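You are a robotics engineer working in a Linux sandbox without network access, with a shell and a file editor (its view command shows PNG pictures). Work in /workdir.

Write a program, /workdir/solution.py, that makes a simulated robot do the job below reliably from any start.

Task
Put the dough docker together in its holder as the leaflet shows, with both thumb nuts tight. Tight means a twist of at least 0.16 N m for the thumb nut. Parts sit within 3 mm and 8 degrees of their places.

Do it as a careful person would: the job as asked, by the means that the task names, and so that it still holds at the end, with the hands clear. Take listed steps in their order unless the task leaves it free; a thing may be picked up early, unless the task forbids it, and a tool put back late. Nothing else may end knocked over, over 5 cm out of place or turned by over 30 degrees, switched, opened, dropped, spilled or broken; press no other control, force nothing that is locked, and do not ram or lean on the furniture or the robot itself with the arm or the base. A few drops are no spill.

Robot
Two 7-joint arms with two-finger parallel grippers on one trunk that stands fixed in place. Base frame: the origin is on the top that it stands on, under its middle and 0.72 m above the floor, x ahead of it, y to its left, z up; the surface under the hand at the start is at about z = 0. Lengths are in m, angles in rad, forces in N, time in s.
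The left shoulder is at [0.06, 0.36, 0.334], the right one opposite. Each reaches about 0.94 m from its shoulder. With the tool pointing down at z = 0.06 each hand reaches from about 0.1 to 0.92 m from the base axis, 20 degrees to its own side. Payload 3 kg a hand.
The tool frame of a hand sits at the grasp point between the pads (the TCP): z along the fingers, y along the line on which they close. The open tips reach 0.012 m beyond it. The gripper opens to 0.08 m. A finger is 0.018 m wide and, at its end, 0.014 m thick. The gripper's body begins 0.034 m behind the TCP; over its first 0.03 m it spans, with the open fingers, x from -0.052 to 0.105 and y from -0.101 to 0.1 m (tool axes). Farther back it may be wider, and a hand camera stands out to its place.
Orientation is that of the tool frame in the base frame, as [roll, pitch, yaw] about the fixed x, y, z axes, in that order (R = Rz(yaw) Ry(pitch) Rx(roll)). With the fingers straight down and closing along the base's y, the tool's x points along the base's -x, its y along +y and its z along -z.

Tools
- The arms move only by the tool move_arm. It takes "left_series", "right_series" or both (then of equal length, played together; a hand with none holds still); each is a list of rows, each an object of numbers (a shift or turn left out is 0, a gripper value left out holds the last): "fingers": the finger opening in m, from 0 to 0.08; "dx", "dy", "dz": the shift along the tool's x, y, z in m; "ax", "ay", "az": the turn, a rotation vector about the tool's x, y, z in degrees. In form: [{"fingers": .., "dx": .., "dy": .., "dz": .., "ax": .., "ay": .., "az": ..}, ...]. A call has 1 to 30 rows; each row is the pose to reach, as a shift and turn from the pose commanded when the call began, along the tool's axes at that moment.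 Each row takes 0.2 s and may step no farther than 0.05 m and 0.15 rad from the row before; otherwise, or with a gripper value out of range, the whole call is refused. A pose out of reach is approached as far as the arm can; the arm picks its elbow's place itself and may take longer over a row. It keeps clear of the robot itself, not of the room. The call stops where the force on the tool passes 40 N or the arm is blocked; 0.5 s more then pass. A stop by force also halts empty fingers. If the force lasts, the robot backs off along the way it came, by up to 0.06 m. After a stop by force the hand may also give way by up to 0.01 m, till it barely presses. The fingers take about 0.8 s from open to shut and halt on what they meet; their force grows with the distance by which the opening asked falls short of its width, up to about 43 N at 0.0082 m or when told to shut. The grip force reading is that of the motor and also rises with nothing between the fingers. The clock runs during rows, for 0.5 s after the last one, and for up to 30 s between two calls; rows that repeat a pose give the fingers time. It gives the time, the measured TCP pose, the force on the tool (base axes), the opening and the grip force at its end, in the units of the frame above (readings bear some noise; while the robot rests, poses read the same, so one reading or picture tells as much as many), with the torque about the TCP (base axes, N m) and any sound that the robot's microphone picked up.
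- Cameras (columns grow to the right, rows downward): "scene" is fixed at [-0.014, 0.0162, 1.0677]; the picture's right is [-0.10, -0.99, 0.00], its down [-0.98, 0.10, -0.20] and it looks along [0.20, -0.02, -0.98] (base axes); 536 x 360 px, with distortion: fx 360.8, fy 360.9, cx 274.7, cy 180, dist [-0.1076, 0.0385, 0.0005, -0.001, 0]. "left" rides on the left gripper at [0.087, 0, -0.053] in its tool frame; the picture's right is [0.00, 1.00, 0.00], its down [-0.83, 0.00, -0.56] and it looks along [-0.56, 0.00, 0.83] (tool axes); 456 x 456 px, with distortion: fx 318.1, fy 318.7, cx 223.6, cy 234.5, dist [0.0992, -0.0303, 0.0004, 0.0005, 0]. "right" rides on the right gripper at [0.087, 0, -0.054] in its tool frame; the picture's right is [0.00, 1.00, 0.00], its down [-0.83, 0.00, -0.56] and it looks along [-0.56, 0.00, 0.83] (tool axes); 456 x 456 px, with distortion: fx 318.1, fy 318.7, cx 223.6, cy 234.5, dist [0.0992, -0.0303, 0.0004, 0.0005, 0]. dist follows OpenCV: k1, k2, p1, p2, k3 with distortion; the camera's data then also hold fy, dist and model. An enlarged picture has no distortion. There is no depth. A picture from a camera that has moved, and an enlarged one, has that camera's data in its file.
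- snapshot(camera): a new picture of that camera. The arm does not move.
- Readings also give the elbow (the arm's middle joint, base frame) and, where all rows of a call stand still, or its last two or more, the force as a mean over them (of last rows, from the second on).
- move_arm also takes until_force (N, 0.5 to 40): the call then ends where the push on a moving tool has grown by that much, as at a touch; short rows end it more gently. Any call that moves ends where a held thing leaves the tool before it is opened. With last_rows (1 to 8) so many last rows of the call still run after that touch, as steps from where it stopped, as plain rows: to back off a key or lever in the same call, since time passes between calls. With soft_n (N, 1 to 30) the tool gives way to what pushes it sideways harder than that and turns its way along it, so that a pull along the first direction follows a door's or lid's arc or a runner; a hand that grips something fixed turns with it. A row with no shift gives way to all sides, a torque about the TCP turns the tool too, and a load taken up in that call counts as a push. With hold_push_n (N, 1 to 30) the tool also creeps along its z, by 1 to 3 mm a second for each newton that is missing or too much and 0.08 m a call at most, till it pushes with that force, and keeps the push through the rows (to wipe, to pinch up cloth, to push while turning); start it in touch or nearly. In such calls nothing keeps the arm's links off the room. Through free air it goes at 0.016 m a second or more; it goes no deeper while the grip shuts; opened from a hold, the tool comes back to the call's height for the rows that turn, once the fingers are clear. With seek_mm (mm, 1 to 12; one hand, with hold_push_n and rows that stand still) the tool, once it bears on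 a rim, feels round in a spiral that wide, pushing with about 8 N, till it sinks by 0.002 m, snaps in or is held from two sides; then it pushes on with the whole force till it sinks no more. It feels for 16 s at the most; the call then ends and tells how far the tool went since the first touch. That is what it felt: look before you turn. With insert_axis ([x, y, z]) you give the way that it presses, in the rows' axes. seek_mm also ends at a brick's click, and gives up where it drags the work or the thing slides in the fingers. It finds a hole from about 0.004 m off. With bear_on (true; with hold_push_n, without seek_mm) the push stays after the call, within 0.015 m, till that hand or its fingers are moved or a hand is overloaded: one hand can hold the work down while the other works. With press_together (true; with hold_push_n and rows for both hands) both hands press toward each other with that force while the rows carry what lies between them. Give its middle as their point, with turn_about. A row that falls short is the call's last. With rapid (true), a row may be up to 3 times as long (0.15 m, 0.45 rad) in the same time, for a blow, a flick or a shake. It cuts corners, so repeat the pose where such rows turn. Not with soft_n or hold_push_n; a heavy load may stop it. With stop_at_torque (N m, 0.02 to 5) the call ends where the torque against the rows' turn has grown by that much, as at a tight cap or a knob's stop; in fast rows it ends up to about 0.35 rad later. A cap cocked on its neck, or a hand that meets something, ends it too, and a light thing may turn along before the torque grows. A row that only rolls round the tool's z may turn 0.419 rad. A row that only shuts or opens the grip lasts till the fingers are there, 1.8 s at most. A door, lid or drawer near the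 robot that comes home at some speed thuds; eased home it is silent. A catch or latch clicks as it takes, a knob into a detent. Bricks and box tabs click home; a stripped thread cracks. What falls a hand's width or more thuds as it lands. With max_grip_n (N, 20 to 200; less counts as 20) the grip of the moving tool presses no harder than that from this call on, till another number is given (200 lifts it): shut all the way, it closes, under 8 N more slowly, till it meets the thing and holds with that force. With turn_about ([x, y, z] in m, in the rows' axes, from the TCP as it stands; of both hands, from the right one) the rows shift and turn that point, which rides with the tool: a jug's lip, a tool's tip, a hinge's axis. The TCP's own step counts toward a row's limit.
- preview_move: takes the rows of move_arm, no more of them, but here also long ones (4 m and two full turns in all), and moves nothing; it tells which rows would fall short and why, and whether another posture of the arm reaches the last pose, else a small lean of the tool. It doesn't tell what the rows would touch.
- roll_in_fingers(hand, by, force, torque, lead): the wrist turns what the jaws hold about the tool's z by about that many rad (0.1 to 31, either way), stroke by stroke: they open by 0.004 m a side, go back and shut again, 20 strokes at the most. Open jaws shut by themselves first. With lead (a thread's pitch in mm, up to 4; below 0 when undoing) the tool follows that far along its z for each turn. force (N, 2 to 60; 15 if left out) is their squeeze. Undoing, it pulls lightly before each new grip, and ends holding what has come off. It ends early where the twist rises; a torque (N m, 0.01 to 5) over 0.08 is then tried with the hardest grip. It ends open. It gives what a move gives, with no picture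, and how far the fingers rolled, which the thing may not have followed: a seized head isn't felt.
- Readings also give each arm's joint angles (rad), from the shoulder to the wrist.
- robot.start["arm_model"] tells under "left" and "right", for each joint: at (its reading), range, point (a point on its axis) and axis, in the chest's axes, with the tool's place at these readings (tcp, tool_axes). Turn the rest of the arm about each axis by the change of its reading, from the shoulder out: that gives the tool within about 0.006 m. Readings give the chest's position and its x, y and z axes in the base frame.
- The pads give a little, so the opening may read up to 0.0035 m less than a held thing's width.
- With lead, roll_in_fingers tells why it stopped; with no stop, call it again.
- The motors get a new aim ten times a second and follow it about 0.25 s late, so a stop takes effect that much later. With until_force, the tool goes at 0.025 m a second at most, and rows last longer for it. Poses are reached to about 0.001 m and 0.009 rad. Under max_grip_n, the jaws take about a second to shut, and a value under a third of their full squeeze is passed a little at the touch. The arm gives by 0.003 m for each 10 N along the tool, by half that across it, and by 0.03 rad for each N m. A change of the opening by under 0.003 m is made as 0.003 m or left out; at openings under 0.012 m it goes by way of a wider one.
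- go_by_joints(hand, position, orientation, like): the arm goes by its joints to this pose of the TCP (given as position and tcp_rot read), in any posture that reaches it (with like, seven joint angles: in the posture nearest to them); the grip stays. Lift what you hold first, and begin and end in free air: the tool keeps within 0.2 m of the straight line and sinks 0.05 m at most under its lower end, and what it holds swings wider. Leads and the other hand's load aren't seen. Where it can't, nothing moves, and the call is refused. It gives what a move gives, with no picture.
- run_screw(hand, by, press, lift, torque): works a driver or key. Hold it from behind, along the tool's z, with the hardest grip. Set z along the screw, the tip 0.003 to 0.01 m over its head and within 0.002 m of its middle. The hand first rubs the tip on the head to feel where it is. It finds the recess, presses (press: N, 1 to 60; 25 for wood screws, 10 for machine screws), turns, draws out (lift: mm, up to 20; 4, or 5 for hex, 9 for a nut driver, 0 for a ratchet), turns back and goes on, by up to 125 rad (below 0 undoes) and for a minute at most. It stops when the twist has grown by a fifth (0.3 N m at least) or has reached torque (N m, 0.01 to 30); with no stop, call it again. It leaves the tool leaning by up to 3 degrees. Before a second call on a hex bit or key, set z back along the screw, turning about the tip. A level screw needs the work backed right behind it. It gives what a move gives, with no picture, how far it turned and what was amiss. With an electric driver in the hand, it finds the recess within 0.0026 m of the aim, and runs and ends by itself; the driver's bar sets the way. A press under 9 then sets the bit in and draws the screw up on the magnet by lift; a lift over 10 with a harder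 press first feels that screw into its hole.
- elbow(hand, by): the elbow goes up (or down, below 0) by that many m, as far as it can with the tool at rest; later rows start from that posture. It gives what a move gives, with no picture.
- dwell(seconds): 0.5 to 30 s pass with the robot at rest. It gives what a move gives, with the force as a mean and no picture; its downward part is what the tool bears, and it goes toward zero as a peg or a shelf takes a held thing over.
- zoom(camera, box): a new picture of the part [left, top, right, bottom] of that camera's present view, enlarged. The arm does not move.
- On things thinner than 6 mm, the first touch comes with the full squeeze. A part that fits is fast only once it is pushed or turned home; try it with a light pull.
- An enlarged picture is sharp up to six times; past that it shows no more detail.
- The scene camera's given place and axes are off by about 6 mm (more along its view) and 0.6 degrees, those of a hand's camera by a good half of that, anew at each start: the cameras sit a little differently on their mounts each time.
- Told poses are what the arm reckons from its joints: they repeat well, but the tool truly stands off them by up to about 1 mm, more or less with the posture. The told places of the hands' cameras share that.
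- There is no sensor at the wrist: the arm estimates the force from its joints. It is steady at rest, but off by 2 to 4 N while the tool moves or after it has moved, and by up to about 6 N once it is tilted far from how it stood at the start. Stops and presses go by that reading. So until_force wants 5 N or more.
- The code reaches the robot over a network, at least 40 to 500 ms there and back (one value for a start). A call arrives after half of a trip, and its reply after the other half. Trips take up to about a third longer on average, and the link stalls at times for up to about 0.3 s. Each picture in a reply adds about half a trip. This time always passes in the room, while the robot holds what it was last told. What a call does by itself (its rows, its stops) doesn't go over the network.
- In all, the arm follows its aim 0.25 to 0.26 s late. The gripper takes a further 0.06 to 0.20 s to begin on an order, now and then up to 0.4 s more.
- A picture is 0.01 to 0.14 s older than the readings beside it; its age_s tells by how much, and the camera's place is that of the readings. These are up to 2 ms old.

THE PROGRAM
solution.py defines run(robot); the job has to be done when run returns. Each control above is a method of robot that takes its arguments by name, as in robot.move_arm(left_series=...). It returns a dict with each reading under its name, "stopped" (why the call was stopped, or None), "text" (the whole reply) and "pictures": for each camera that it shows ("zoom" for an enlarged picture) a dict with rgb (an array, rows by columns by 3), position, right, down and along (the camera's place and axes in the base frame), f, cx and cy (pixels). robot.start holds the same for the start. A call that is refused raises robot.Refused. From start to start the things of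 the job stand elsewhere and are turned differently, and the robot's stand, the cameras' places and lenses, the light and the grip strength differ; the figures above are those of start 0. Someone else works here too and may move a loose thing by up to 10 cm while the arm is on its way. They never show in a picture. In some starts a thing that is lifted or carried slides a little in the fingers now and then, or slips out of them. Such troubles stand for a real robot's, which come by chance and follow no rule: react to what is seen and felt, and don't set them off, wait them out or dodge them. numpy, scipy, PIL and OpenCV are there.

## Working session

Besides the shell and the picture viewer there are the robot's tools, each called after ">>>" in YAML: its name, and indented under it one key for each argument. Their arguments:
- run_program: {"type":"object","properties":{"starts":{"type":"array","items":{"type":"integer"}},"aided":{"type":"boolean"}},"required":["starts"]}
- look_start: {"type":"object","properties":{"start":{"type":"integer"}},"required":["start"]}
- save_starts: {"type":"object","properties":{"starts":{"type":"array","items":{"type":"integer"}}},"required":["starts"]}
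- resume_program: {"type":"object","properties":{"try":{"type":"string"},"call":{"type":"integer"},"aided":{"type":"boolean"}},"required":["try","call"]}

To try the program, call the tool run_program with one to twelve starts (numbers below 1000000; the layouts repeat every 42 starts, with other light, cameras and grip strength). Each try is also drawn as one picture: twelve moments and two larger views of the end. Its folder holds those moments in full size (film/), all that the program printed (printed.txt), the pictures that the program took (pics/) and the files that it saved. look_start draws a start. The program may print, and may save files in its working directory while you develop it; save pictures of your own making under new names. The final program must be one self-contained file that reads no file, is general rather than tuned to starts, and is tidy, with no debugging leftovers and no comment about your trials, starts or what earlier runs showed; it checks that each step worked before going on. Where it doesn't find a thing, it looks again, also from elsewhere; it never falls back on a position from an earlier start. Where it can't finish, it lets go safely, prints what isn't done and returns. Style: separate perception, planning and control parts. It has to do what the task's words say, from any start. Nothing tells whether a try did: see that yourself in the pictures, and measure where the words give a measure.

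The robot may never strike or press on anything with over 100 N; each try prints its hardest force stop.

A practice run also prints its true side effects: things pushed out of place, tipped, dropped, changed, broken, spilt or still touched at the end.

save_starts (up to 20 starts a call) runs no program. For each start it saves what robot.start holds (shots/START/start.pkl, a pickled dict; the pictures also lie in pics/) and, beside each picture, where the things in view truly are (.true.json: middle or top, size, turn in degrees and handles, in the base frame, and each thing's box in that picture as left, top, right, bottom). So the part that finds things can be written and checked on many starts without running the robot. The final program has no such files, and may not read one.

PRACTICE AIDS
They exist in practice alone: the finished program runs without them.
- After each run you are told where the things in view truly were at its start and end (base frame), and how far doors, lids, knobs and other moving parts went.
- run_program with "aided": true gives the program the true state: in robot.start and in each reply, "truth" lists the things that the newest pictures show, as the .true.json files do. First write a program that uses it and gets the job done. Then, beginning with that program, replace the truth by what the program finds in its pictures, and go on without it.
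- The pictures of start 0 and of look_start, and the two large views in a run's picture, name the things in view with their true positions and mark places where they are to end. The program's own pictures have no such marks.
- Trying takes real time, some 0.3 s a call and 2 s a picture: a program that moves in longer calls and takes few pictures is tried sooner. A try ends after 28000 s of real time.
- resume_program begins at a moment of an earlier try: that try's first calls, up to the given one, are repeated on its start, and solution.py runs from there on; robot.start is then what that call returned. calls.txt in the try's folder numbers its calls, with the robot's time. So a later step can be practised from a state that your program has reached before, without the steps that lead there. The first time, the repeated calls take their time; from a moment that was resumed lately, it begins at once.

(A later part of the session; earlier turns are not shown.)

```bash
cd /workdir && cat src/g_job.py
```

```text
# ======================================================================================
# The job
# ======================================================================================

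ORDER = ("collar", *("wheel", "spacer") * 5, "wheel", "collar", "plate", "nut", "nut")
AXLE_LENGTH = 0.1445
PLATE_DEPTH = 0.010
LOOSE_NUT_RISE = 0.0116
TIGHT, SURELY_TIGHT = 0.16, 0.22
STATIONS = (("right", 0.42, -0.28, 15), ("right", 0.22, -0.28, 30), ("right", 0.22, -0.04, 30),
            ("left", 0.42, -0.02, 15), ("left", 0.42, 0.22, 15), ("left", 0.22, 0.22, 30))
OUTER_STATIONS = (("right", 0.28, -0.58, 30), ("left", 0.28, 0.56, 30))
STATION_HEIGHT, UNSEEN_BEYOND = 0.45, 0.65
SPANS = {"collar": 0.014, "spacer": 0.013, "wheel": 0.03, "plate": 0.041, "nut": 0.016}
SURE = 0.75


class Bench:
    """The two hands, and what is known of the things on the top."""

    def __init__(self, robot):
        self.frame, self.columns, self.parts = None, cKDTree([-UP]), []
        unseen = Room([Block(Pose([UNSEEN_BEYOND + 1, 0, 0]), (1, 2), 0, 2.0)], self.columns)
        self.hands = {side: Hand(robot, side, unseen) for side in SIDES}
        self.models = {side: hand.model for side, hand in self.hands.items()}
        self.active = None
        self.to_do = list(ORDER)
        self.stack_depth, self.nuts_on = AXLE_LENGTH, []
        self.strain, self.first_views = {}, {}

    def other(self, side):
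        return self.hands[SIDES[1 - SIDES.index(side)]]

    def use(self, side):
        """The hand of this side, once the other one is out of its way."""
        self.other(side).park()
        self.active = side
        return self.hands[side]

    def stud(self, index):
        return self.frame @ Pose([index * STUD_SPAN * MM, 0, 0])

    def blocks(self, parts):
        top = self.frame.t[2] - self.stack_depth + 0.02 * bool(self.nuts_on)
        fixed = robot_blocks(self.models.values()) + wall_blocks(self.frame) + holder_blocks(self.frame, top)
        return fixed + [block_of(part) for part in parts]

    def rooms(self, without=None):
        blocks = self.blocks(part for part in self.parts if part is not without)
        return {side: Room(blocks, self.columns, self.other(side).parked_balls) for side in SIDES}

    def under_shoulder(self, point):
        return any(apart(point, model.points[0]) < 0.095 for model in self.models.values())

    def station_views(self, side, x, y, tilt, count=3):
        hand = self.use(side)
        R = pointing_down(0, tilt * DEG)
        pose = Pose((x, y, STATION_HEIGHT) - R @ hand.camera.t, R)
        if not hand.travel(pose):
            return []
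        if hand.width < WIDEST - 5 * MM:
            hand.open()
        views = [hand.look_wide()]
        for shift in ((0.045, 0, 0), (0, 0.045, 0))[:count - 1]:
            hand.move(pose.shifted(shift))
            views.append(hand.look_wide())
        return views

    def survey(self):
        """Looks the top over, calibrates both cameras on the frame, and maps parts and obstacles."""
        groups = [(station[0], self.station_views(*station)) for station in STATIONS]
        views = [view for _, group in groups for view in group]
        self.first_views = {station: group[0] for station, (_, group) in zip(STATIONS, groups) if group}
        self.take_holder(views)
        self.calibrate_cameras()
        for side, group in groups:
            for view in group:
                view.camera = view.told @ self.hands[side].mount
        for side, model in self.models.items():
            margin = margin_at_studs(model, Pose(self.frame.t, pointing_down(0)))
            self.strain[side] = shortfall(margin, 0.2) if margin > 0 else 2.0
        self.take_in([group for _, group in groups])

    def take_in(self, groups):
        """Adds the parts and the obstacles that the views from some stations show."""
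        self.note(parts_in_all([view for group in groups for view in group]))
        raised = np.vstack([np.zeros((0, 3)), *(raised_points(group) for group in groups if group)])
        known = self.blocks(part for part in self.parts if part.score > 0.8)
        self.columns = cKDTree(np.vstack([self.columns.data, columns_under(raised, known)]))
        for hand in self.hands.values():
            hand.room = Room(wall_blocks(self.frame), self.columns)

    def take_holder(self, views):
        holder = find_holder(views)
        if holder.score < 0.3:
            raise GaveUp("the holder is not in sight")
        self.frame = holder.pose

    def frame_shape(self):
        depth = self.stack_depth / MM
        bare = [min(45.0, depth), 40.0 if depth > Stud.LENGTH - 3 else depth]
        return Frame([0 if index in self.nuts_on else length for index, length in enumerate(bare)])

    def frame_view(self, hand, radius):
        return hand.look_at(self.frame @ (np.array([STUD_SPAN / 2, 0, -12]) * MM), radius)

    def sight_frame(self, hand, wanted):
        """Views of the studs from several sides, with the fit of the frame in each."""
        inward = -1 if hand.side == "left" else 1
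        views, frames = [], []
        for distance, yaw, tilt in ((0.17, 0, 10), (0.3, 0, 20), (0.15, 45, 30), (0.13, 90, 0), (0.13, 40, -5), (0.13, -15, 0)):
            middle = self.frame @ np.array([STUD_SPAN * MM / 2, 0, 0])
            pose = hand.aimed_at(middle, distance, inward * yaw * DEG, tilt * DEG)
            if not views and not hand.travel(pose.at_height(max(pose.t[2], TRAVEL_HEIGHT))):
                continue
            if not hand.move(pose):
                continue
            view = self.frame_view(hand, 0.05 if views else 0.06)
            fit = find_frame(view, self.frame_shape(), self.frame, rough=not views)
            if fit.score > 0.4:
                views.append(view)
                frames.append(fit.pose)
                self.frame = frames[0]
            if len(views) == wanted:
                break
        return views, frames

    def calibrate_camera(self, hand):
        """Finds how a hand's camera sits on its mount. Returns the frame as that hand then sees it, or None."""
        hand.mount = Pose()
        views, frames = self.sight_frame(hand, 6)
        if len(views) < 3:
            return None
        hand.mount, self.frame, miss = calibrate(views, frames)
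        hand.tip_height = self.frame.t[2]
        return self.frame if miss < 0.6 * MM else None

    def calibrate_cameras(self):
        for _ in range(3):
            left, right = (self.calibrate_camera(self.use(side)) for side in SIDES)
            if left and right and np.linalg.norm(left.t - right.t) < 4 * MM:
                return
            self.find_holder_again()
        raise GaveUp("the cameras do not agree on where the frame's studs are")

    def find_holder_again(self):
        self.take_holder([view for station in STATIONS for view in self.station_views(*station, count=2)])

    def refit_frame(self, hand):
        """Measures the frame anew, for it has play in its holder. Returns whether it is in sight."""
        guess = self.frame.at_height(hand.tip_height)
        for radius in (0.004, 0.02):
            fit = locate(self.frame_view(hand, 0.04 + radius), self.frame_shape(), [guess], radius,
                         (0.005, 0.005, 0.0003, 0.015, 0.015, 0.03))
            if fit.score > 0.45:
                self.frame = fit.pose
                return True
        return False

    def recover_frame(self):
        """Finds the frame again, in case its holder was moved."""
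        self.find_holder_again()
        if not self.sight_frame(self.hands[self.active], 1)[0]:
            raise GaveUp("the frame's studs are not in sight")

    def note(self, sightings):
        """Takes in parts that were seen; they replace what was thought to be in their places.

        Returns whether any of them is news.
        """
        news = False
        for seen in sightings:
            same = [part for part in self.parts if overlap(part, seen) or overlap(seen, part)]
            if (within(self.frame.inverse() @ seen.pose.t, HOLDER) or self.under_shoulder(seen.pose.t)
                    or any(part.astray for part in same)):
                continue
            if len(same) == 1 and same[0].kind == seen.kind:
                news |= differs(same[0], seen.pose)
                same[0].pose, same[0].score = seen.pose, max(seen.score, same[0].score)
            elif seen.score > 0.8 or not same:
                self.parts = [part for part in self.parts if part not in same] + [seen]
                news = True
        return news

    def glance(self, hand):
        return self.note([part for part in parts_in(hand.look_wide()) if part.score > SURE])

    def lacks(self, kind):
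        """Whether fewer parts of this kind are known than are still to be put on."""
        return sum(part.kind == kind and part.score > SURE for part in self.parts) < self.to_do.count(kind)

    def search(self, kind):
        """Looks from one station after another, the nearest first, until no part of this kind is lacking.

        A part that fell may lean, stand on edge or lie on the holder. It shows as a change since the survey.
        """
        here, spots = self.hands[self.active].pose.t[:2], []
        stack = self.frame @ np.vstack([circle(Wheel.reach, 0)[0] * MM - depth * UP for depth in (AXLE_LENGTH, self.stack_depth)])
        for station in sorted(STATIONS, key=lambda station: (station[0] != self.active, np.linalg.norm(here - station[1:3]))):
            views = self.station_views(*station) if self.lacks(kind) else []
            self.note(parts_in_all(views))
            if views and station in self.first_views:
                spots += new_spots(self.first_views[station], views[0], kind, stack)
        spots = [spot for spot in spots if not self.under_shoulder(spot)
                 and all(part.score < SURE or gap(part, spot[None])[0] > 3 * MM for part in self.parts)]
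        for spot in likeliest_first(spots)[:6] + [self.stud(1).t - 0.014 * UP] * (self.stack_depth > PLATE_DEPTH):
            if self.lacks(kind):
                self.examine(kind, spot)
        for station in OUTER_STATIONS:
            if self.lacks(kind):
                self.take_in([self.station_views(*station)])

    def examine(self, kind, spot):
        """Looks at a spot from several sides for a part that lies anyhow, and takes it in if it is there."""
        hand = self.use(SIDES[int(spot[1] < self.frame.t[1])])
        room, inward, views = self.rooms()[hand.side], -1 if hand.side == "left" else 1, []
        for yaw, tilt in ((0, 34), (0, 12), (80, 12), (-50, 12), (130, 20), (45, 44), (-90, 30), (90, 34), (170, 14)):
            pose = hand.aimed_at(spot, 0.41 - 0.6 * spot[2], inward * yaw * DEG, tilt * DEG)
            if len(views) < 4 and can_hover(hand.model, room, pose) and hand.travel(pose):
                views.append(hand.look_at(spot, SPANS[kind] + 0.035))
        found = stray_in(views, kind, spot) if len(views) > 1 else None
        if found and found.score > (0.5 if kind == "nut" else 0.58) and apart(found.middle, self.frame.t) > 0.01:
            self.parts = [part for part in self.parts if apart(part.middle, found.middle) > (0.01 if part.score > SURE else 0.03)]
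            self.parts.append(replace(found, score=1.0))


class Fetcher:
    """Finds a part on the top and brings it up in one hand."""

    def __init__(self, bench):
        self.bench = bench
        self.failed, self.searched = [], set()

    def choose(self, kind):
        """The part to take next: a sure one near the axle, where the room shrinks as the stack grows."""
        bench = self.bench
        if bench.lacks(kind) and (kind not in self.searched or not any(part.kind == kind for part in bench.parts)):
            bench.search(kind)
            self.searched.add(kind)
        parts = [part for part in bench.parts if part.kind == kind]
        if not parts:
            raise GaveUp(f"no {kind} is in sight")
        return min(parts, key=lambda part: (part.score < SURE, part.snags - 3.5 * part.astray, apart(part.middle, bench.frame.t)))

    def best_way(self, part):
        """A reach at which to take a part, or one with a shift by which to move it out first; None if there is neither.

        A wheel's pins give a poor hold to a hand that leans far.
        """
        bench, rooms, flat_wheel = self.bench, self.bench.rooms(part), part.kind == "wheel" and not part.astray
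        grasps = sorted(plan_grasps(part, bench.models, rooms, self.failed, bench.strain),
                        key=lambda grasp: (flat_wheel and not is_upright(grasp.pose), grasp.cost + 0.1 * (grasp.side != bench.active)))
        grasp, way = grasps[0] if grasps else None, None
        if part.astray and (grasp is None or part.snags > 1) and within(bench.frame.inverse() @ part.middle, HOLDER, 0.025):
            way = plan_rake(part, off_holder(part, bench.frame), bench.models, rooms, self.failed)
        elif part.score > SURE and (grasp is None or (flat_wheel and not is_upright(grasp.pose))):
            way = plan_slide(part, bench.models, rooms, self.failed, -1 * MM if part.slides < 3 else 1 * MM)
        elif part.score > SURE and flat_wheel and grasp.cost - bench.strain[grasp.side] > 2:
            way = plan_slide(part, bench.models, rooms, self.failed, 5 * MM)
            way = way if way and way[0].cost < grasp.cost - bench.strain[grasp.side] - 1 else None
        return way or (grasp, None)

    def fetch(self, kind):
        """Returns the hand that holds a part of this kind, and the part's pose in the tool's frame."""
        bench = self.bench
        for _ in range(24):
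            part = self.choose(kind)
            planned, (reach, shift) = part.pose, self.best_way(part)
            if reach is None:
                self.pass_over(part)
            elif self.hover(reach) and not bench.glance(bench.hands[reach.side]):
                hand = bench.hands[reach.side]
                if shift is not None:
                    self.slide(part, planned, reach, shift)
                elif self.close_on(part, planned, reach):
                    bench.parts.remove(part)
                    hand.load, held = kind, hand.pose.inverse() @ part.pose
                    held = held.shifted((0, -middle_of(part.shape, held)[1], 0))
                    if not part.astray:
                        return hand, held
                    self.put_down(hand, held)
                hand.rise(TRAVEL_HEIGHT)
                hand.open()
                bench.glance(hand)
        raise GaveUp(f"no {kind} could be picked up")

    def pass_over(self, part):
        """Lets others of its kind go before a part that cannot be reached; in the end, failed ways get a new chance."""
        part.snags += 1
        if part.score < SURE or part.snags > 5:
            self.forget(part)
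        elif part.snags > 3:
            self.failed.clear()

    def forget(self, part):
        self.bench.parts.remove(part)
        self.searched.discard(part.kind)

< truncated lines 301-354 >
...f.bench.hands[reach.side], follow(reach.pose, part, planned)
        rakes = shift[2] < -1 * MM
        if reach.closes:
            ready = self.close_on(part, planned, reach)
        else:
            hand.open(reach.opening)
            ready = hand.sink(backed_off(pose, block_of(part).top + 0.02)) and (hand.feel(pose, force=6) or rakes)
            self.failed.append(reach)
        if ready:
            start = hand.pose
            way = shift * (1 if reach.closes else 1 + 0.005 / np.linalg.norm(shift))
            if not hand.feel(start.shifted(way * (0.1, 0.1, 1)), start.shifted(way), force=25 if rakes else 12):
                self.failed.append(reach)
            part.pose = part.pose.shifted((hand.pose.t - start.t) * (1, 1, 0))
            part.slides += 1
            if reach.closes:
                hand.open(reach.opening)
            elif not rakes:
                hand.move(hand.pose.shifted(-0.004 * shift / np.linalg.norm(shift)))
            if rakes or part.astray:
                self.forget(part)

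    def put_down(self, hand, held):
        """Lays what a hand holds on an open place, from where it can be taken afresh."""
        bench, kind, shape = self.bench, hand.load, SHAPES[hand.load]
        tilt, lean = righting(shape, held)
        taker, tried = bench.models[min(SIDES, key=lambda side: (bench.strain[side], side != hand.side))], []
        for rest in plan_rests(kind, hand.side, hand.model, bench.rooms()[hand.side], tilt, taker):
            if len(tried) == 6 or any(np.linalg.norm(rest.pose.t - other.pose.t) < 0.05 for other in tried):
                continue
            tried.append(rest)
            if hand.travel(backed_off(rest.pose, TRAVEL_HEIGHT), rest.angles) and hand.sink(backed_off(rest.pose, 0.04)):
                hand.feel(rest.pose, force=6)
                lying = hand.pose @ held
                flat = upright([*middle_of(shape, lying)[:2], shape.height * MM], lying.yaw)
                bench.parts.append(Part(kind, flat if lean < 45 * DEG else lying, SURE + 0.01))
                hand.open(rest.opening)
                hand.rise(TRAVEL_HEIGHT)
                return
        raise GaveUp(f"there is no room to put down the {kind}")


class Assembler:
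    """Puts the parts in their places, one after another, and checks each."""

    def __init__(self, bench):
        self.bench, self.fetcher = bench, Fetcher(bench)
        self.held = None
        self.trim = {side: np.zeros(3) for side in SIDES}

    def seat(self, kind, stud, phase):
        """The pose in which a part is to end."""
        bench = self.bench
        frame = upright(bench.stud(stud).t, bench.frame.yaw + phase)
        depth = Stud.LENGTH * MM if kind == "plate" else bench.stack_depth
        if kind == "plate":
            frame = Pose((bench.stud(0).t + bench.stud(1).t) / 2, frame.R)
        return frame.shifted((SHAPES[kind].height * MM - depth) * UP)

    def tool_for(self, kind, goal):
        """The tool pose that puts the held part at the goal, with the fingers across the frame."""
        period = SHAPES[kind].period or 1e-3
        tool = goal @ self.held.inverse()
        off = wrap(self.bench.frame.yaw - heading(tool))
        return tool.turned(period * np.round(off / period) * UP, goal.t)

    def suits(self, hand, tool):
        """Whether the part lies in the fingers so that the hand can lower it at this pose."""
        return is_upright(tool) and abs(self.held.t[0]) < 0.014 and margin_at_studs(hand.model, tool) > 0

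    def lookout(self, tool):
        """A pose with these axes from which the camera sees both studs below a held part."""
        ahead = turn(heading(tool) * UP) @ np.array([0.04 + 0.08 * tilt_of(tool), 0, 0])
        return Pose(self.bench.frame.t + ahead, tool.R).at_height(TRAVEL_HEIGHT)

    def measure_held(self, hand):
        """Measures how the part lies in the fingers now."""
        shape, guess = SHAPES[hand.load], hand.pose @ self.held
        for reach in (0.008, 0.014):
            view = hand.look_at(guess.t, SPANS[hand.load] + reach)
            fit = locate(view, shape, [guess], reach, (0.004, 0.004, 0.002, 0.1, 0.1, 0.1))
            if fit.score > 0.45 * shape.usual_score:
                self.held = hand.pose.inverse() @ fit.pose
                return

    def sight_studs(self, hand):
        """Measures the frame from the lookout, or from beside it. Returns whether it is in sight."""
        lookout = hand.pose
        return self.bench.refit_frame(hand) or any(hand.move(lookout.shifted(shift)) and self.bench.refit_frame(hand)
                                                   for shift in ((0.02, 0.02, 0), (0.02, -0.02, 0.02)))

    def line_up(self, hand, seat):
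        """Brings the held part just over the tip. Returns whether the hand could do so."""
        kind = hand.load
        for gap in (0.015, 0.005):
            self.measure_held(hand)
            above = self.tool_for(kind, seat.at_height(self.bench.frame.t[2] + SHAPES[kind].height * MM + gap))
            if not (self.suits(hand, above) and hand.move(above, step=Hand.GENTLE_STEP)):
                return False
        return True

    def lower(self, hand, seat):
        """Lowers the held part as far as the hand can go with it. Returns whether it went that far.

        Where the part catches at the start of its close fit, the hand tries again a little aside.
        """
        kind, frame = hand.load, self.bench.frame
        seated = self.tool_for(kind, seat).shifted(self.trim[hand.side])
        end = seated.at_height(max(seated.t[2] + 1.5 * MM, deepest_over_studs(seated, frame)))
        gate = seated.t[2] + frame.t[2] + SHAPES[kind].height * MM - seat.t[2]
        gate -= 0.0 if kind in ("plate", "nut") else Stud.LENGTH * MM
        enough = gate - 2.8 * MM if kind == "nut" else end.t[2] + 2.5 * MM
        if not hand.feel(end.at_height(gate + 2.5 * MM)):
            return False
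        for aside in (np.zeros(3), *(1 * MM * turn(step * 144 * DEG * UP)[:, 0] for step in range(5))):
            hand.home_in(end.shifted(aside).at_height(gate + 2.5 * MM))
            hand.feel(end.shifted(aside))
            if hand.pose.t[2] < enough:
                self.trim[hand.side] += 0.5 * aside
                return True
            hand.move(hand.pose.at_height(gate + 2.5 * MM))
        return False

    def thread(self, hand, stud, phase):
        """Carries the held part to its stud, lowers it and lets go. Returns whether it came to that."""
        bench, kind = self.bench, hand.load
        for _ in range(3):
            tool = self.tool_for(kind, self.seat(kind, stud, phase))
            if not (self.suits(hand, tool) and hand.travel(self.lookout(tool))):
                break
            if not self.sight_studs(hand):
                self.fetcher.put_down(hand, self.held)
                bench.recover_frame()
                return False
            seat = self.seat(kind, stud, phase)
            if self.line_up(hand, seat) and self.lower(hand, seat):
                hand.open(WIDTHS[kind] + SPARE_OPENING)
                return True
            print(f"the {kind} does not go on; trying again")
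            hand.move(hand.pose.at_height(max(hand.pose.t[2], bench.frame.t[2] + 0.03)), step=0.005)
        bench.strain[hand.side] += 1.0 if is_upright(tool) else 0.0
        self.fetcher.put_down(hand, self.held)
        return False

    def measure_placed(self, hand, kind, guess, play):
        """The fit of a part on its stud, which may be up to `play` above or below the guess."""
        view = hand.look_at(guess.t, SPANS[kind] + 0.006 + play)
        shape = SHAPES[kind]
        guesses = [guess.shifted(rise * UP).turned(yaw * UP) for rise in np.arange(-play, play + 1e-4, 1.5 * MM)
                   for yaw in (shape.yaws - 12 * DEG if kind == "wheel" else (0,))]
        best = sorted(guesses, key=lambda pose: -fit_score(view, shape, pose, 3.0))[:3]
        return max((locate(view, shape, [pose], 0.002, (0.001, 0.001, 0.002, 0.03, 0.03, 0.1), tries=1) for pose in best),
                   key=lambda fit: fit.score)

    def inspect(self, hand, kind, seat):
        """The pose of a part that is seen to be down on its seat, or None if no view shows it there."""
        hand.rise(self.bench.frame.t[2] + 0.05, WIDEST)
        for yaw in (None, 25, -25):
            if yaw is not None:
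                pose = hand.aimed_at(seat.t, 0.22, self.bench.frame.yaw + yaw * DEG, 0.0)
                if not hand.travel(pose.at_height(TRAVEL_HEIGHT)):
                    continue
            fit = self.measure_placed(hand, kind, seat, 3 * MM)
            if fit.score > 0.45 * SHAPES[kind].usual_score and abs(fit.pose.t[2] - seat.t[2]) < 3.5 * MM:
                return fit.pose
        return None

    def put_on(self, kind, stud, phase=0.0):
        """Sets a part of this kind on a stud. Returns the hand that did it and where the part is seen."""
        bench = self.bench
        for _ in range(10):
            try:
                hand, self.held = self.fetcher.fetch(kind)
                if not self.thread(hand, stud, phase):
                    continue
            except Slipped as slip:
                print(slip)
                hand = bench.hands[bench.active]
                hand.open()
            if apart(hand.pose.t, bench.stud(stud).t) < 0.06:
                seat = self.seat(kind, stud, phase)
                placed = self.inspect(hand, kind, seat.at_height(bench.frame.t[2] + LOOSE_NUT_RISE) if kind == "nut" else seat)
                if placed:
                    return hand, placed
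            self.fetcher.searched.discard(kind)
            hand.rise(TRAVEL_HEIGHT)
            bench.glance(hand)
        raise GaveUp(f"the {kind} could not be put in its place")

    def stagger(self, hand, seat):
        """Turns a wheel on the axle until its pins point as the leaflet shows. Returns whether they are seen to."""
        bench = self.bench
        for allowed in np.array([3, 3, 3, 5, 5, 6]) * DEG:
            wheel = self.inspect(hand, "wheel", seat)
            if wheel is None or abs(wrap(wheel.yaw - seat.yaw, Wheel.PITCH)) < allowed:
                return wheel is not None
            nudge = plan_nudge(wheel, seat, hand.side, hand.model, bench.rooms()[hand.side])
            if nudge is None or not hand.travel(backed_off(nudge[0].pose, TRAVEL_HEIGHT), nudge[0].angles):
                hand = bench.use(bench.other(hand.side).side)
                hand.travel(self.lookout(Pose(R=pointing_down(bench.frame.yaw))))
                continue
            way = nudge[1]
            hand.grip()
            if hand.sink(backed_off(way[0], way[0].t[2] + 0.012)) and hand.feel(way[0]):
                hand.feel(*way[1:3], force=6)
                hand.move(way[3], step=0.005)
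            hand.rise(bench.frame.t[2] + 0.05)
            hand.open()
        return False

    def regrip_nut(self, hand, nut, back, force):
        """Winds the open hand back, centres it on the nut and grips. Returns the nut's pose."""
        if back:
            hand.roll(back)
        for _ in range(3):
            fit = self.measure_placed(hand, "nut", nut, 1.5 * MM)
            if fit.score > 0.4:
                hand.move(Pose(fit.pose.t + 1 * MM * UP, pointing_down(heading(hand.pose))))
                hand.grip(force)
                return upright(fit.pose.t)
            hand.roll(0.4)
        raise GaveUp("the nut is not in sight on its stud")

    def tighten(self, hand, nut, seat):
        """Turns a nut down in a grip that slips before the thread can suffer. Returns the twist that it was felt to bear.

        Slipping fingers shake the wheels round, so the last turns go step by step and end when the twist rises.
        The twist reading is rough, so it has to pass the mark twice, with no long free run in between, and
        by a margin unless the fingers are felt to slip: a slipping grip peaks above what is read at rest.
        """
        opening, twists, slips = WIDTHS["nut"] + 0.01, [0.0, 0.0], 0
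        hand.move(Pose(nut.t + 1 * MM * UP, pointing_down(heading(hand.pose))), opening=opening, step=0.005)
        for _ in range(30):
            back, forth = hand.room_to_roll()
            nut = self.regrip_nut(hand, nut, back if forth < 1.5 else 0.0, Hand.NUT_GRIP)
            if nut.t[2] > seat.t[2] + 2.8 * MM:
                hand.roll(hand.room_to_roll()[1], lead=THREAD_LEAD, press=0.5 * MM)
                hand.open(opening)
                continue
            rolled, ribs = hand.roll_until_twist(SURELY_TIGHT)
            if rolled > 2.5 and ribs < 2:
                twists, slips = [0.0, 0.0], 0
            twists, slips = sorted([*twists, hand.let_go_twist(opening)]), slips + ribs
            if twists[-2] > (SURELY_TIGHT if slips < 4 else TIGHT):
                break
        return twists[-2]

    def assemble(self):
        bench, wheel_seat = self.bench, None
        while bench.to_do:
            kind = bench.to_do[0]
            if kind == "nut":
                stud = 1 - len(bench.nuts_on)
                hand, nut = self.put_on(kind, stud)
                bench.nuts_on.append(stud)
                twist = self.tighten(hand, nut, self.seat(kind, stud, 0.0))
                print(f"{'A nut is tight with' if twist > TIGHT else 'Not done: a nut bears only'} {twist:.2f} N m.")
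            else:
                phase = Wheel.PITCH / 2 * (kind == "wheel" and bench.to_do.count(kind) % 2)
                hand, _ = self.put_on(kind, 0, phase)
                if kind == "wheel":
                    wheel_seat = self.seat(kind, 0, phase)
                if wheel_seat and kind != "plate" and not self.stagger(hand, wheel_seat) and kind != "wheel":
                    print(f"Not done: the pins of wheel {6 - bench.to_do.count('wheel')} are not seen to point as they should.")
                bench.stack_depth = PLATE_DEPTH if kind == "plate" else bench.stack_depth - SHAPES[kind].height * MM
            bench.to_do.pop(0)

    def clear_hands(self):
        """Puts down what a hand still holds, and draws both hands away."""
        for hand in self.bench.hands.values():
            try:
                if hand.load:
                    self.fetcher.put_down(hand, self.held)
            except (GaveUp, Slipped) as trouble:
                print(trouble)
                hand.load = None
                hand.feel(hand.pose.at_height(0.02), force=6)
            if hand.width < WIDEST - 5 * MM:
                hand.open(min(hand.width + SPARE_OPENING, WIDEST))
            hand.rise(TRAVEL_HEIGHT)


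def run(robot):
    bench = Bench(robot)
    assembler = Assembler(bench)
    try:
        bench.survey()
        assembler.assemble()
    except Exception as trouble:
        print(f"Not done, because {trouble}. Still to do: {', '.join(bench.to_do)}.")
    try:
        assembler.clear_hands()
    except robot.Refused as trouble:
        print(f"Not done: the hands could not be drawn away, because {trouble}.")
```

```bash
cd /workdir && awk 'length>120 {print FILENAME":"FNR": ("length") "$0}' src/*.py; cat ed.py; cat devtail.py | head -120
```

```text
src/b_models.py:124: (124)             found += [circle(self.bore, -self.height), circle(self.neck, -self.height), circle(self.neck, -self.head - 0.3),
src/b_models.py:207: (121)     return (shape.height / 2 * abs(pose.R[2, 2]) + shape.reach * np.sin(pose.lean) + shape.half * abs(pose.R[2, 0])) * MM
src/c_vision.py:158: (121)         jacobian = np.array([((view.project(points + 1e-5 * m) - pixels) * normals).sum(axis=1) for m in moves]).T / 1e-5
src/d_survey.py:144: (122)     old = cv2.warpPerspective(before.tints, shift, view.image.shape[1::-1], flags=cv2.WARP_INVERSE_MAP | cv2.INTER_LINEAR,
src/d_survey.py:172: (129)             for towards in np.linspace(0, 2 * np.pi, max(1, round((12 if shape.period else 30) * np.sin(lean))), endpoint=False)]
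src/d_survey.py:179: (125)     return max((Fit(pose, sum(fit_score(view, shape, pose) for view in views)) for pose in poses), key=lambda fit: fit.score)
src/d_survey.py:188: (123)             guesses.append(at_best_depth(coarse, shape, fit.pose, view.camera.t, spot[2] + np.arange(-0.008, 0.04, 0.003)))
src/d_survey.py:223: (122)     return (points[..., 0] > back - margin) & (points[..., 0] < front + margin) & (np.abs(points[..., 1]) < half + margin)
src/d_survey.py:267: (126)             moved, there = (cv2.warpPerspective(image, shift, mean.shape[::-1], flags=cv2.WARP_INVERSE_MAP | cv2.INTER_LINEAR)
src/d_survey.py:271: (133)             np.minimum(alike, (patch(there) > 0.99) * 2 * shared / (spread + patch(moved ** 2) - moved_mean ** 2 + grain), out=alike)
src/e_plan.py:54: (125)             inverse = np.linalg.solve(jacobian @ jacobian.transpose(0, 2, 1) + 1e-4 * np.eye(6), jacobian).transpose(0, 2, 1)
src/e_plan.py:55: (121)             wish = 0.5 * (np.clip(angles, self.limits[0] + 0.4, self.limits[1] - 0.4) - angles) + 0.04 * (seeds - angles)
src/e_plan.py:75: (123)         shoulder = [points[1] + s * out * axes[1] - drop * UP for s in (-1, 1) for out, drop in ((0.07, 0), (0.035, 0.08))]
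src/e_plan.py:149: (121)     """The columns under the shoulders, as wide as the robot takes them, and the trunk's foot, neck, bracket and pole."""
src/e_plan.py:260: (130)         angles, spare = model.solve([backed_off(pose, pose.t[2] + share * (TRAVEL_HEIGHT - pose.t[2])) for pose in poses], angles)
src/e_plan.py:268: (125)             in zip(poses, angles, costs, (margin > 0.04) & (steered > 0)) if ok and arc_is_clear(model, room, pose, posture)]
src/e_plan.py:285: (128)     return Pose(point - R @ (-ahead, aside, 0.008), R).at_height(height + FINGER_TIP * np.cos(tilt) + 0.009 * abs(np.sin(tilt)))
src/e_plan.py:351: (134)     grasps = [grasp for side in rooms for grasp in rate_reaches(side, models[side], rooms[side], poses, width + SPARE_OPENING, width)]
src/e_plan.py:355: (124)                        + 2 * (1 - hold_on(part, grasp.pose)) + 30 * np.linalg.norm(part.middle - grasp.pose @ (0.003 * UP)))
src/e_plan.py:372: (122)              (ends, steep, 0, 0, 24, 0.9), (ends, steep, sweep, 0, 24, 1.2), (ends, (-30, 48), sweep + 0.003, 0, 72, 4.0),
src/e_plan.py:380: (133)                 for grasp in rate_reaches(side, models[side], rooms[side], poses, WIDEST if aside else width + SPARE_OPENING, width):
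src/e_plan.py:414: (127)              for quarter, half in enumerate((0.01, thick) * 2) for tilt in (0, -14, -25, 20, 40) for offset in {-aside, aside}]
src/e_plan.py:419: (123)     """The best way to draw a part along with a fingertip on top of it, as a reach and a shift that bears down, or None."""
src/e_plan.py:430: (126)             rakes = [rake for side in rooms for rake in rate_reaches(side, models[side], rooms[side], poses, opening, opening)
src/e_plan.py:432: (122)             for rake in sorted(rakes, key=lambda rake: rake.cost + 50 * apart(rake.pose @ (FINGER_TIP * UP), point))[:12]:
src/e_plan.py:434: (128)                 if part.astray or len(rate_reaches(rake.side, models[rake.side], rooms[rake.side], way, opening, opening)) == 2:
src/e_plan.py:448: (124)         return sorted((reach for reach in reaches if not any(map(reach.is_like, failed))), key=lambda reach: reach.cost)[:2]
src/e_plan.py:462: (126)                       for push in rate_reaches(side, models[side], room, pushing_poses(part, yaw, opening), opening, opening)]
src/e_plan.py:507: (124)         start, stop = (pose.shifted(np.clip(pose.t[0] - 0.38, 0, back) * np.array([-1, 0, 0.25])) for pose in (here, there))
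src/e_plan.py:516: (124)     """Open places on the top where a hand with this tilt can put down what it holds for the arm `taker`, the best first."""
src/e_plan.py:520: (127)              + 0.3 * np.abs(spots[:, 1]) + 20 * np.maximum(0, 0.35 - np.linalg.norm((spots - taker.points[0])[:, :2], axis=1)))
src/e_plan.py:542: (127)             way = [wedge(gap, corner, *stop) for stop in ((0.037, error), (0.026, error), (0.0235, -0.15 * error), (0.037, 0))]
src/f_control.py:58: (128)             way += [here.turned(share * swing).shifted(share * (there.t - here.t)) for share in np.arange(1, count + 1) / count]
src/f_control.py:62: (121)             self.play([dict(zip(("dx", "dy", "dz", "ax", "ay", "az"), np.r_[row.t, turn_vector(row.R) / DEG]), **fingers)
src/f_control.py:87: (121)         return self.move(*(backed_off(pose, height) for height in heights), pose, opening=opening, step=self.GENTLE_STEP)
src/f_control.py:90: (125)         """Goes to a pose by the joints, in stages if the robot will not do it in one. Returns whether nothing stopped it."""
src/f_control.py:108: (132)             if not self.move(self.pose.shifted(0.04 * away / np.linalg.norm(away)).at_height(TRAVEL_HEIGHT), step=self.GENTLE_STEP):
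src/g_job.py:113: (128)         for distance, yaw, tilt in ((0.17, 0, 10), (0.3, 0, 20), (0.15, 45, 30), (0.13, 90, 0), (0.13, 40, -5), (0.13, -15, 0)):
src/g_job.py:200: (130)         stack = self.frame @ np.vstack([circle(Wheel.reach, 0)[0] * MM - depth * UP for depth in (AXLE_LENGTH, self.stack_depth)])
src/g_job.py:201: (126)         for station in sorted(STATIONS, key=lambda station: (station[0] != self.active, np.linalg.norm(here - station[1:3]))):
src/g_job.py:225: (130)             self.parts = [part for part in self.parts if apart(part.middle, found.middle) > (0.01 if part.score > SURE else 0.03)]
src/g_job.py:245: (130)         return min(parts, key=lambda part: (part.score < SURE, part.snags - 3.5 * part.astray, apart(part.middle, bench.frame.t)))
src/g_job.py:254: (135)                         key=lambda grasp: (flat_wheel and not is_upright(grasp.pose), grasp.cost + 0.1 * (grasp.side != bench.active)))
src/g_job.py:256: (124)         if part.astray and (grasp is None or part.snags > 1) and within(bench.frame.inverse() @ part.middle, HOLDER, 0.025):
src/g_job.py:385: (121)             if hand.travel(backed_off(rest.pose, TRAVEL_HEIGHT), rest.angles) and hand.sink(backed_off(rest.pose, 0.04)):
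src/g_job.py:505: (122)         return max((locate(view, shape, [pose], 0.002, (0.001, 0.001, 0.002, 0.03, 0.03, 0.1), tries=1) for pose in best),
src/g_job.py:535: (127)                 placed = self.inspect(hand, kind, seat.at_height(bench.frame.t[2] + LOOSE_NUT_RISE) if kind == "nut" else seat)
src/g_job.py:578: (122)         """Turns a nut down in a grip that slips before the thread can suffer. Returns the twist that it was felt to bear.
src/g_job.py:617: (128)                     print(f"Not done: the pins of wheel {6 - bench.to_do.count('wheel')} are not seen to point as they should.")
def sub(p,a,b,n=1):
    p='/workdir/'+p if '/' in p or p.startswith('dev') else __import__('glob').glob('/workdir/src/%s*.py'%p)[0]
    s=open(p).read(); assert s.count(a)>=1,('missing',a[:60]); assert n==0 or s.count(a)==n,('count',s.count(a),a[:60]); open(p,'w').write(s.replace(a,b))
def between(p,a,b,new):
    p=__import__('glob').glob('/workdir/src/%s*.py'%p)[0]
    s=open(p).read(); i=s.index(a); j=s.index(b,i+1) if b else len(s); open(p,'w').write(s[:i]+new+s[j:])


# ---------------- development logging (not part of the final program) ----------------
import pickle as _pk, time as _tm, os as _os, traceback as _tb
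_LOG = open("dev.log", "w"); _N = [0]; _T = [0.0]; _TRUTH = [None]
def dlog(*a):
    _LOG.write("%6.1f " % _T[0] + " ".join(str(x) for x in a) + "\n"); _LOG.flush()
def _p(pose): return "%s y%.1f l%.1f" % (np.round(pose.t * 1e3, 1).tolist(), pose.yaw / DEG, pose.lean / DEG)
def _tp(pose): return "%s h%.1f t%.1f" % (np.round(pose.t * 1e3, 1).tolist(), heading(pose) / DEG, tilt_of(pose) / DEG)
class _Spy:
    def __init__(s, robot): s._r = robot; s.start = robot.start; s.Refused = robot.Refused; s.calls = 0
    def __getattr__(s, name):
        f = getattr(s._r, name)
        def call(**kw):
            s.calls += 1
            try: r = f(**kw)
            except s.Refused as e:
                dlog("#%d" % s.calls, name, "REFUSED", str(e)[:200]); raise
            _T[0] = r.get("time_s", _T[0]); _TRUTH[0] = r.get("truth", _TRUTH[0])
            if name not in ("zoom", "snapshot"):
                h = kw.get("hand") or ("left" if "left_series" in kw else "right")
                P = Pose(r[h + "_position"], Rotation.from_euler("xyz", r[h + "_tcp_rot"]).as_matrix())
                extra = [l for l in r["text"].split("\n") if l and not l.startswith(("left", "right", "chest", "time"))]
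                dlog("#%d" % s.calls, name[:4], h[0], _tp(P), "w%.1f" % (1e3 * r[h + "_grip_width"]), "F", r[h + "_wrist_force"], "Mz", r[h + "_moment"][2],
                     "q", np.round(r[h + "_joint angles"], 2).tolist(), {k: v for k, v in kw.items() if k in ("until_force", "stop_at_torque")} or "", r.get("stopped") or "", " ".join(extra)[:160])
            return r
        return call
_zoom0 = Hand.zoom
def _zoom(self, box):
    reply = self.robot.zoom(camera=self.side, box=[int(e) for e in box]); pic = reply["pictures"]["zoom"]
    v = View(pic, self.mount); v.n = self.robot.calls
    _os.makedirs("v", exist_ok=True)
    _pk.dump(dict(pic=dict(pic), mount=(self.mount.t, self.mount.R), tool=(self.pose.t, self.pose.R), truth=reply.get("truth")), open("v/%04d.pkl" % v.n, "wb"))
    return v
Hand.zoom = _zoom
_locate0 = locate
def locate(view, shape, guesses, radius, spread, tries=3):
    fit = _locate0(view, shape, guesses, radius, spread, tries)
    name = [k for k, v in SHAPES.items() if v is shape] or [type(shape).__name__]
    g = guesses[len(guesses) // 2]
    if view.size[0] < 300 or spread[:3] == (0.002, 0.002, 0.001): return fit
    dlog("#%d" % view.n, "fit", name[0], "%.2f" % fit.score, _p(fit.pose), "d", np.round((fit.pose.t - g.t) * 1e3, 1).tolist())
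    if fit.score > getattr(view, "best", -2):
        view.best = fit.score
        im = np.ascontiguousarray((np.clip(view.image ** 2 - 0.01, 0, 1) * 255).astype(np.uint8)[:, :, ::-1])
        for p in outline(view, shape, fit.pose)[1]:
            cv2.circle(im, tuple(np.round(np.clip(p, -999, 999) * 16).astype(int).tolist()), 12, (0, 255, 0), -1, cv2.LINE_AA, 4)
        cv2.imwrite("v/%04d.jpg" % view.n, im)
    return fit
def _trace(cls, name, show=lambda *a: ""):
    f = getattr(cls, name)
    def g(self, *a, **k):
        dlog(">>", name, [x for x in a if isinstance(x, (str, int, float))])
        r = f(self, *a, **k)
        dlog("<<", name, show(self, r, *a))
        return r
    setattr(cls, name, g)
def _dump(s):
    _pk.dump(dict(frame=(s.frame.t, s.frame.R), columns=s.columns.data, parts=[(p.kind, p.pose.t, p.pose.R, p.score) for p in s.parts]), open("bench.pkl", "wb")); return ""
_trace(Bench, "survey", lambda s, r: _dump(s) + "\n" + "\n".join("   %s %.2f %s" % (p.kind, p.score, _p(p.pose)) for p in s.parts))
_trace(Bench, "calibrate_camera", lambda s, r, h: "" if r is None else "%s %s %s frame %s" % (h.side, np.round(h.mount.t * 1e3, 2), np.round(turn_vector(h.mount.R) / DEG, 2), _p(s.frame)))
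_trace(Bench, "search")
_stray0 = stray_in
def stray_in(views, kind, spot):
    p = _stray0(views, kind, spot)
    near = [t for t in (_TRUTH[0] or []) if "centre" in t and np.linalg.norm(np.array(t["centre"]) - p.middle) < 0.035]
    dlog("STRAY", kind, [v.n for v in views], "spot", np.round(spot, 3).tolist(), "-> %.2f" % p.score, np.round(p.middle, 3).tolist(), "lean %.0f" % (p.pose.lean / DEG), "truth", [(t["name"][-6:], t["centre"], t.get("tilt")) for t in near])
    ims = []
    for v in views:
        im = np.ascontiguousarray((np.clip(v.image ** 2 - 0.01, 0, 1) * 255).astype(np.uint8)[:, :, ::-1])
        for q in outline(v, p.shape, p.pose)[1]: cv2.circle(im, tuple(np.round(np.clip(q, -999, 999) * 16).astype(int).tolist()), 12, (0, 255, 0), -1, cv2.LINE_AA, 4)
        ims.append(im)
    cv2.imwrite("v/s%04d.jpg" % views[0].n, np.hstack(ims))
    return p
_trace(Fetcher, "best_way", lambda s, r, p: "%s%s %s -> %s %s" % (p.kind, " ASTRAY" * bool(p.astray), _p(p.pose), r[0] and "%s %s o%.0f w%.0f cost %.2f" % (r[0].side, _tp(r[0].pose), r[0].opening * 1e3, r[0].width * 1e3, r[0].cost), r[1]))
_trace(Fetcher, "slide"); _trace(Fetcher, "put_down"); _trace(Bench, "recover_frame")
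_trace(Assembler, "lower", lambda s, r, h, *a: "%s trim %s" % (r, np.round(s.trim[h.side] * 1e3, 1))); _trace(Assembler, "stagger"); _trace(Assembler, "put_on"); _trace(Assembler, "tighten", lambda s, r, h, n, seat: "%.2f seat %.1f" % (r, seat.t[2] * 1e3))
_trace(Assembler, "measure_held", lambda s, r, *a: "%s %s" % (np.round(s.held.t * 1e3, 1), np.round(s.held.R[:, 2], 3)))
_twist0 = Hand.let_go_twist
def _twist(self, o):
    t = _twist0(self, o); dlog("twist %.2f" % t); return t
Hand.let_go_twist = _twist
_note0 = Bench.note
def _note(self, seen):
    old = list(self.parts); r = _note0(self, seen)
    if r and old: dlog("news", [(p.kind, round(p.score, 2), _p(p.pose)) for p in self.parts if p not in old], "gone", [(p.kind, _p(p.pose)) for p in old if p not in self.parts])
    return r
Bench.note = _note
_swing0 = Hand.swing
def _swing(self, pose, like, halvings=2):
    t = self.model.forward(np.linspace(self.angles, like, 21))[0]; d = t[-1] - t[0]
    off = np.linalg.norm((t - t[0]) - np.outer(np.clip((t - t[0]) @ d / max(d @ d, 1e-9), 0, 1), d), axis=1).max(); sink = min(t[0, 2], t[-1, 2]) - t[:, 2].min()
    if off > 0.17 or sink > 0.04: dlog("WIDE swing off %.2f sink %.3f" % (off, sink))
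    r = _swing0(self, pose, like, halvings)
    if r and np.abs(self.angles - like).max() > 0.5: dlog("OTHER posture", np.round(like, 2).tolist())
    return r
Hand.swing = _swing
_run0 = run
def run(robot):
    try: _run0(_Spy(robot))
    except Exception:
        dlog(_tb.format_exc()); print(_tb.format_exc()[-900:])
def _tbk(cls, name):
    f = getattr(cls, name)
    def g(self, *a, **k):
        try: return f(self, *a, **k)
        except GaveUp: raise
        except Exception:
            dlog(_tb.format_exc()); print(_tb.format_exc()[-900:]); raise
    setattr(cls, name, g)
_tbk(Bench, "survey"); _tbk(Assembler, "assemble")
```

```bash
cd /workdir && sed -n 298,358p src/g_job.py; cat src/f_control.py
```

```text
        self.bench.parts.remove(part)
        self.searched.discard(part.kind)

    def hover(self, reach):
        """Goes above a reach with open fingers. Returns whether the arm came there."""
        hand = self.bench.use(reach.side)
        hand.rise(TRAVEL_HEIGHT, WIDEST)
        if hand.width < WIDEST - 5 * MM:
            hand.open()
        there = hand.travel(backed_off(reach.pose, TRAVEL_HEIGHT), reach.angles)
        if not there:
            self.failed.append(reach)
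        return there

    def measure(self, hand, part):
        """Measures a part from close by, and which way up it lies. Returns whether it is there."""
        view, shape = hand.look_at(part.middle, SPANS[part.kind] + 0.008), part.shape
        guesses = [part.pose.turned(yaw * DEG * UP) for yaw in ((-5, 0, 5) if shape.period else (0,))]
        guesses += [] if shape.reversible else [turned_over(shape, part.pose)]
        give = 0.1 if part.astray else 0.01
        fit = locate(view, shape, guesses, 0.008, (0.01, 0.01, 0.001, give, give, 0.1))
        moved = middle_of(shape, fit.pose) - part.middle
        least = 0.45 if part.astray else 0.35 if np.linalg.norm(moved) < 3 * MM else 0.55
        there = fit.score > least * shape.usual_score and abs(moved[2]) < (5 if part.astray else 3) * MM
        if there:
            part.pose = fit.pose
        return there

    def close_on(self, part, planned, grasp):
        """Grips a part with a grasp made for it at the pose `planned`. Returns whether it is between the fingers."""
        hand = self.bench.hands[grasp.side]
        if not hand.sink(backed_off(follow(grasp.pose, part, planned), grasp.pose.t[2] + 0.03), grasp.opening):
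            self.failed.append(grasp)
            return False
        if not self.measure(hand, part):
            self.forget(part)
            if any(np.linalg.norm(grasp.pose.t - other.pose.t) < 0.02 for other in self.failed):
                self.bench.examine(part.kind, part.middle)
            self.failed.append(grasp)
            return False
        if part.pose.R[:, 2] @ planned.R[:, 2] < 0.9:
            return False
        pose = follow(grasp.pose, part, planned)
        hand.feel(backed_off(pose, pose.t[2] + 0.022), pose)
        if hand.is_at(pose, 2.5 * MM):
            hand.grip()
            if hand.holds(part.kind) or (part.kind == "wheel" and not is_upright(pose) and hand.width > 0.03):
                return True
            hand.open(grasp.opening)
        part.snags += 1
        if part.snags > 1 or not (hand.stopped or hand.is_at(pose, 0.005)):
            self.failed.append(grasp)
        return False

    def slide(self, part, planned, reach, shift):
        """Drags, pushes or rakes a part to where there is room to take it."""
        hand, pose = self.bench.hands[reach.side], follow(reach.pose, part, planned)
        rakes = shift[2] < -1 * MM
        if reach.closes:
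            ready = self.close_on(part, planned, reach)
        else:


# ======================================================================================
# Control: one arm with its gripper and camera
# ======================================================================================

class GaveUp(Exception):
    """A step could not be done; the text says what is the matter."""


class Slipped(Exception):
    """What a hand carried is no longer between its fingers."""


class Hand:
    SOFT_GRIP, NUT_GRIP = 20, 34
    GENTLE_STEP = 0.012
    PARKING_YAW = 120 * DEG

    def __init__(self, robot, side, room):
        self.robot, self.side, self.room = robot, side, room
        self.model = ArmModel(robot.start, side)
        self.lens = robot.start["pictures"][side]
        self.mount, self.tip_height = Pose(), TIP_HEIGHT
        self.load = None
        self.read(robot.start)
        self.camera = self.pose.inverse() @ View(self.lens, Pose()).told
        aside = upright(self.model.points[0] * (1, 1, 0), self.PARKING_YAW * (1 if side == "left" else -1))
        self.parking = aside @ Pose((0.48, 0, 0.48), pointing_down(0))
        self.parked_balls = self.model.whole(self.model.solve([self.parking])[0][0])

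    def read(self, reply):
        def reading(name):
            return np.array(reply[f"{self.side}_{name}"], float)

        self.pose = Pose(reading("position"), Rotation.from_euler("xyz", reading("tcp_rot")).as_matrix())
        self.angles, self.width = reading("joint angles"), float(reading("grip_width"))
        self.moment = float(reading("moment")[2])
        self.stopped = reply.get("stopped")
        if self.load and not self.holds(self.load):
            kind, self.load = self.load, None
            raise Slipped(f"the {kind} slipped out of the {self.side} hand")

    def is_at(self, pose, near=3 * MM, aligned=2 * DEG):
        return (np.linalg.norm(pose.t - self.pose.t) < near
                and np.linalg.norm(turn_vector(pose.R @ self.pose.R.T)) < aligned)

    def play(self, rows, **options):
        rows = [{key: float(value) for key, value in row.items()} for row in rows]
        self.read(self.robot.move_arm(**{f"{self.side}_series": rows}, **options))

    def move(self, *poses, opening=None, step=0.045, **options):
        """Goes through the poses along straight lines. Returns whether it came to the last."""
        way = []
        for here, there in zip((self.pose, *poses), poses):
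            swing = turn_vector(there.R @ here.R.T)
            count = int(max(np.linalg.norm(there.t - here.t) / step, np.linalg.norm(swing) / 0.14)) + 1
            way += [here.turned(share * swing).shifted(share * (there.t - here.t)) for share in np.arange(1, count + 1) / count]
        fingers = {} if opening is None else {"fingers": opening}
        for first in range(0, len(way), 30):
            rows = [self.pose.inverse() @ pose for pose in way[first:first + 30]]
            self.play([dict(zip(("dx", "dy", "dz", "ax", "ay", "az"), np.r_[row.t, turn_vector(row.R) / DEG]), **fingers)
                       for row in rows], **options)
            if self.stopped or not self.is_at(way[first:first + 30][-1], 4 * MM):
                return False
        return True

    def feel(self, *poses, force=8):
        """Like `move`, but slowly, and ends at a touch."""
        return self.move(*poses, step=0.005, until_force=force)

    def home_in(self, pose):
        """Takes up what the arm's friction leaves of a move."""
        for _ in range(3):
            if apart(pose.t, self.pose.t) > 0.4 * MM:
                self.move(pose)

    def rise(self, height, opening=None):
        """Draws back to at least this height."""
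        if self.pose.t[2] < height - 5 * MM:
            bend = np.clip(BEND_HEIGHT, self.pose.t[2], height)
            self.move(backed_off(self.pose, bend), backed_off(self.pose, height), opening=opening)

    def sink(self, pose, opening=None):
        """Comes down to a pose from above it, gently. Returns whether it is there."""
        heights = (self.pose.t[2] - 0.02, max(BEND_HEIGHT, pose.t[2]))
        return self.move(*(backed_off(pose, height) for height in heights), pose, opening=opening, step=self.GENTLE_STEP)

    def swing(self, pose, like, halvings=2):
        """Goes to a pose by the joints, in stages if the robot will not do it in one. Returns whether nothing stopped it."""
        try:
            self.read(self.robot.go_by_joints(hand=self.side, position=pose.t.tolist(), like=like.tolist(),
                                              orientation=Rotation.from_matrix(pose.R).as_euler("xyz").tolist()))
            return not self.stopped
        except self.robot.Refused:
            if not halvings:
                return self.move(pose)
        posture = (self.angles + like) / 2
        t, R = (found[0] for found in self.model.forward(posture[None])[:2])
        midway = Pose(t, R).at_height(max(t[2], TRAVEL_HEIGHT))
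        return self.swing(midway, posture, halvings - 1) and self.swing(pose, like, halvings - 1)

    def travel(self, pose, like=None):
        """Goes high over the top to a pose. Returns whether it is there."""
        self.rise(TRAVEL_HEIGHT)
        if self.pose.t[2] < TRAVEL_HEIGHT - 0.04:
            away = (self.pose.t - self.model.points[0]) * (1, 1, 0)
            if not self.move(self.pose.shifted(0.04 * away / np.linalg.norm(away)).at_height(TRAVEL_HEIGHT), step=self.GENTLE_STEP):
                return False
        arc, like = plan_arc(self.model, pose, self.model.solve([pose])[0][0] if like is None else like)
        if not self.is_at(pose, 0.03, 20 * DEG):
            self.move(*plan_arc(self.model, self.pose, self.angles)[0][1:])
            for goal, posture in (*plan_legs(self.model, self.angles, like), (arc[-1], like)):
                start, stop, posture = plan_swing(self.model, self.room, self.pose, self.angles, goal, posture)
                if not self.is_at(start):
                    self.move(start, step=0.03)
                if not self.swing(stop, posture):
                    return False
            self.move(*arc[-2::-1])
        if not self.is_at(pose, 0.01):
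            self.move(pose, step=0.02)
        return self.is_at(pose, 0.01, 5 * DEG)

    def park(self):
        if not (self.is_at(self.parking, 0.03, 10 * DEG) or any(self.travel(self.parking) for _ in range(3))):
            raise GaveUp(f"the {self.side} arm cannot get out of the way")

    def grip(self, force=SOFT_GRIP):
        self.play([{"fingers": 0.0}], max_grip_n=force)

    def open(self, opening=WIDEST):
        self.load = None
        self.play([{"fingers": opening}])

    def holds(self, kind):
        return -6 * MM < self.width - WIDTHS[kind] < 3 * MM

    def room_to_roll(self):
        """How far the wrist can roll back and forth, forth being clockwise as seen from above."""
        _, R, _, axes = self.model.forward(self.angles[None])
        return np.sort((self.model.limits[:, 6] + (0.35, -0.35) - self.angles[6]) * np.sign(axes[0, 6] @ R[0, :, 2]))

    def roll(self, angle, step=0.4, lead=0.0, press=0.0):
        """Rolls about the fingers' axis and follows a thread of this lead."""
        count = int(abs(angle) / step) + 1
        self.play([{"az": share / DEG, "dz": press + lead * share / (2 * np.pi)}
                   for share in angle * np.arange(1, count + 1) / count])

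    def roll_until_twist(self, rise, step=0.33):
        """Rolls on in short steps until the twist has risen by this much, or the wrist has no more room.

        Returns the angle that it rolled, and how often the pads were forced apart as they slipped over a rib.
        """
        moments, widths = [self.moment], [self.width]
        while self.room_to_roll()[1] > step and moments[-1] < min(moments[-4:]) + rise:
            self.roll(step, step=0.17, lead=THREAD_LEAD)
            moments.append(self.moment)
            widths.append(self.width)
        return step * (len(moments) - 1), int(np.sum(np.diff(widths[1:]) > 0.25 * MM))

    def let_go_twist(self, opening):
        """Opens, and tells the twist that the fingers bore: the arm's bias cancels in the difference."""
        held = self.moment
        self.open(opening)
        return held - self.moment

    def zoom(self, box):
        reply = self.robot.zoom(camera=self.side, box=[int(edge) for edge in box])
        return View(reply["pictures"]["zoom"], self.mount)

    def look_wide(self):
        return self.zoom((0, 0, *self.lens["rgb"].shape[1::-1]))

    def look_at(self, point, radius):
        """An enlarged picture of the ball of this radius round a point."""
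        size = self.lens["rgb"].shape[0]
        local = (self.pose @ self.camera @ self.mount).inverse() @ point
        flat = local[:2] / local[2]
        pixel = (self.lens["cx"], self.lens["cy"]) + self.lens["f"] * flat * (1 + self.lens["dist"][0] * flat @ flat)
        half = int(np.clip(self.lens["f"] * radius / local[2] * np.sqrt(1 + flat @ flat), size / 12, size / 2))
        middle = np.clip(np.round(pixel), half, size - half)
        return self.zoom((*(middle - half), *(middle + half)))

    def aimed_at(self, point, distance, yaw, tilt):
        """The tool pose that has a point in the middle of the picture, at this distance."""
        R = pointing_down(yaw, tilt)
        return Pose(point - R @ (self.camera @ (distance * UP)), R)
```

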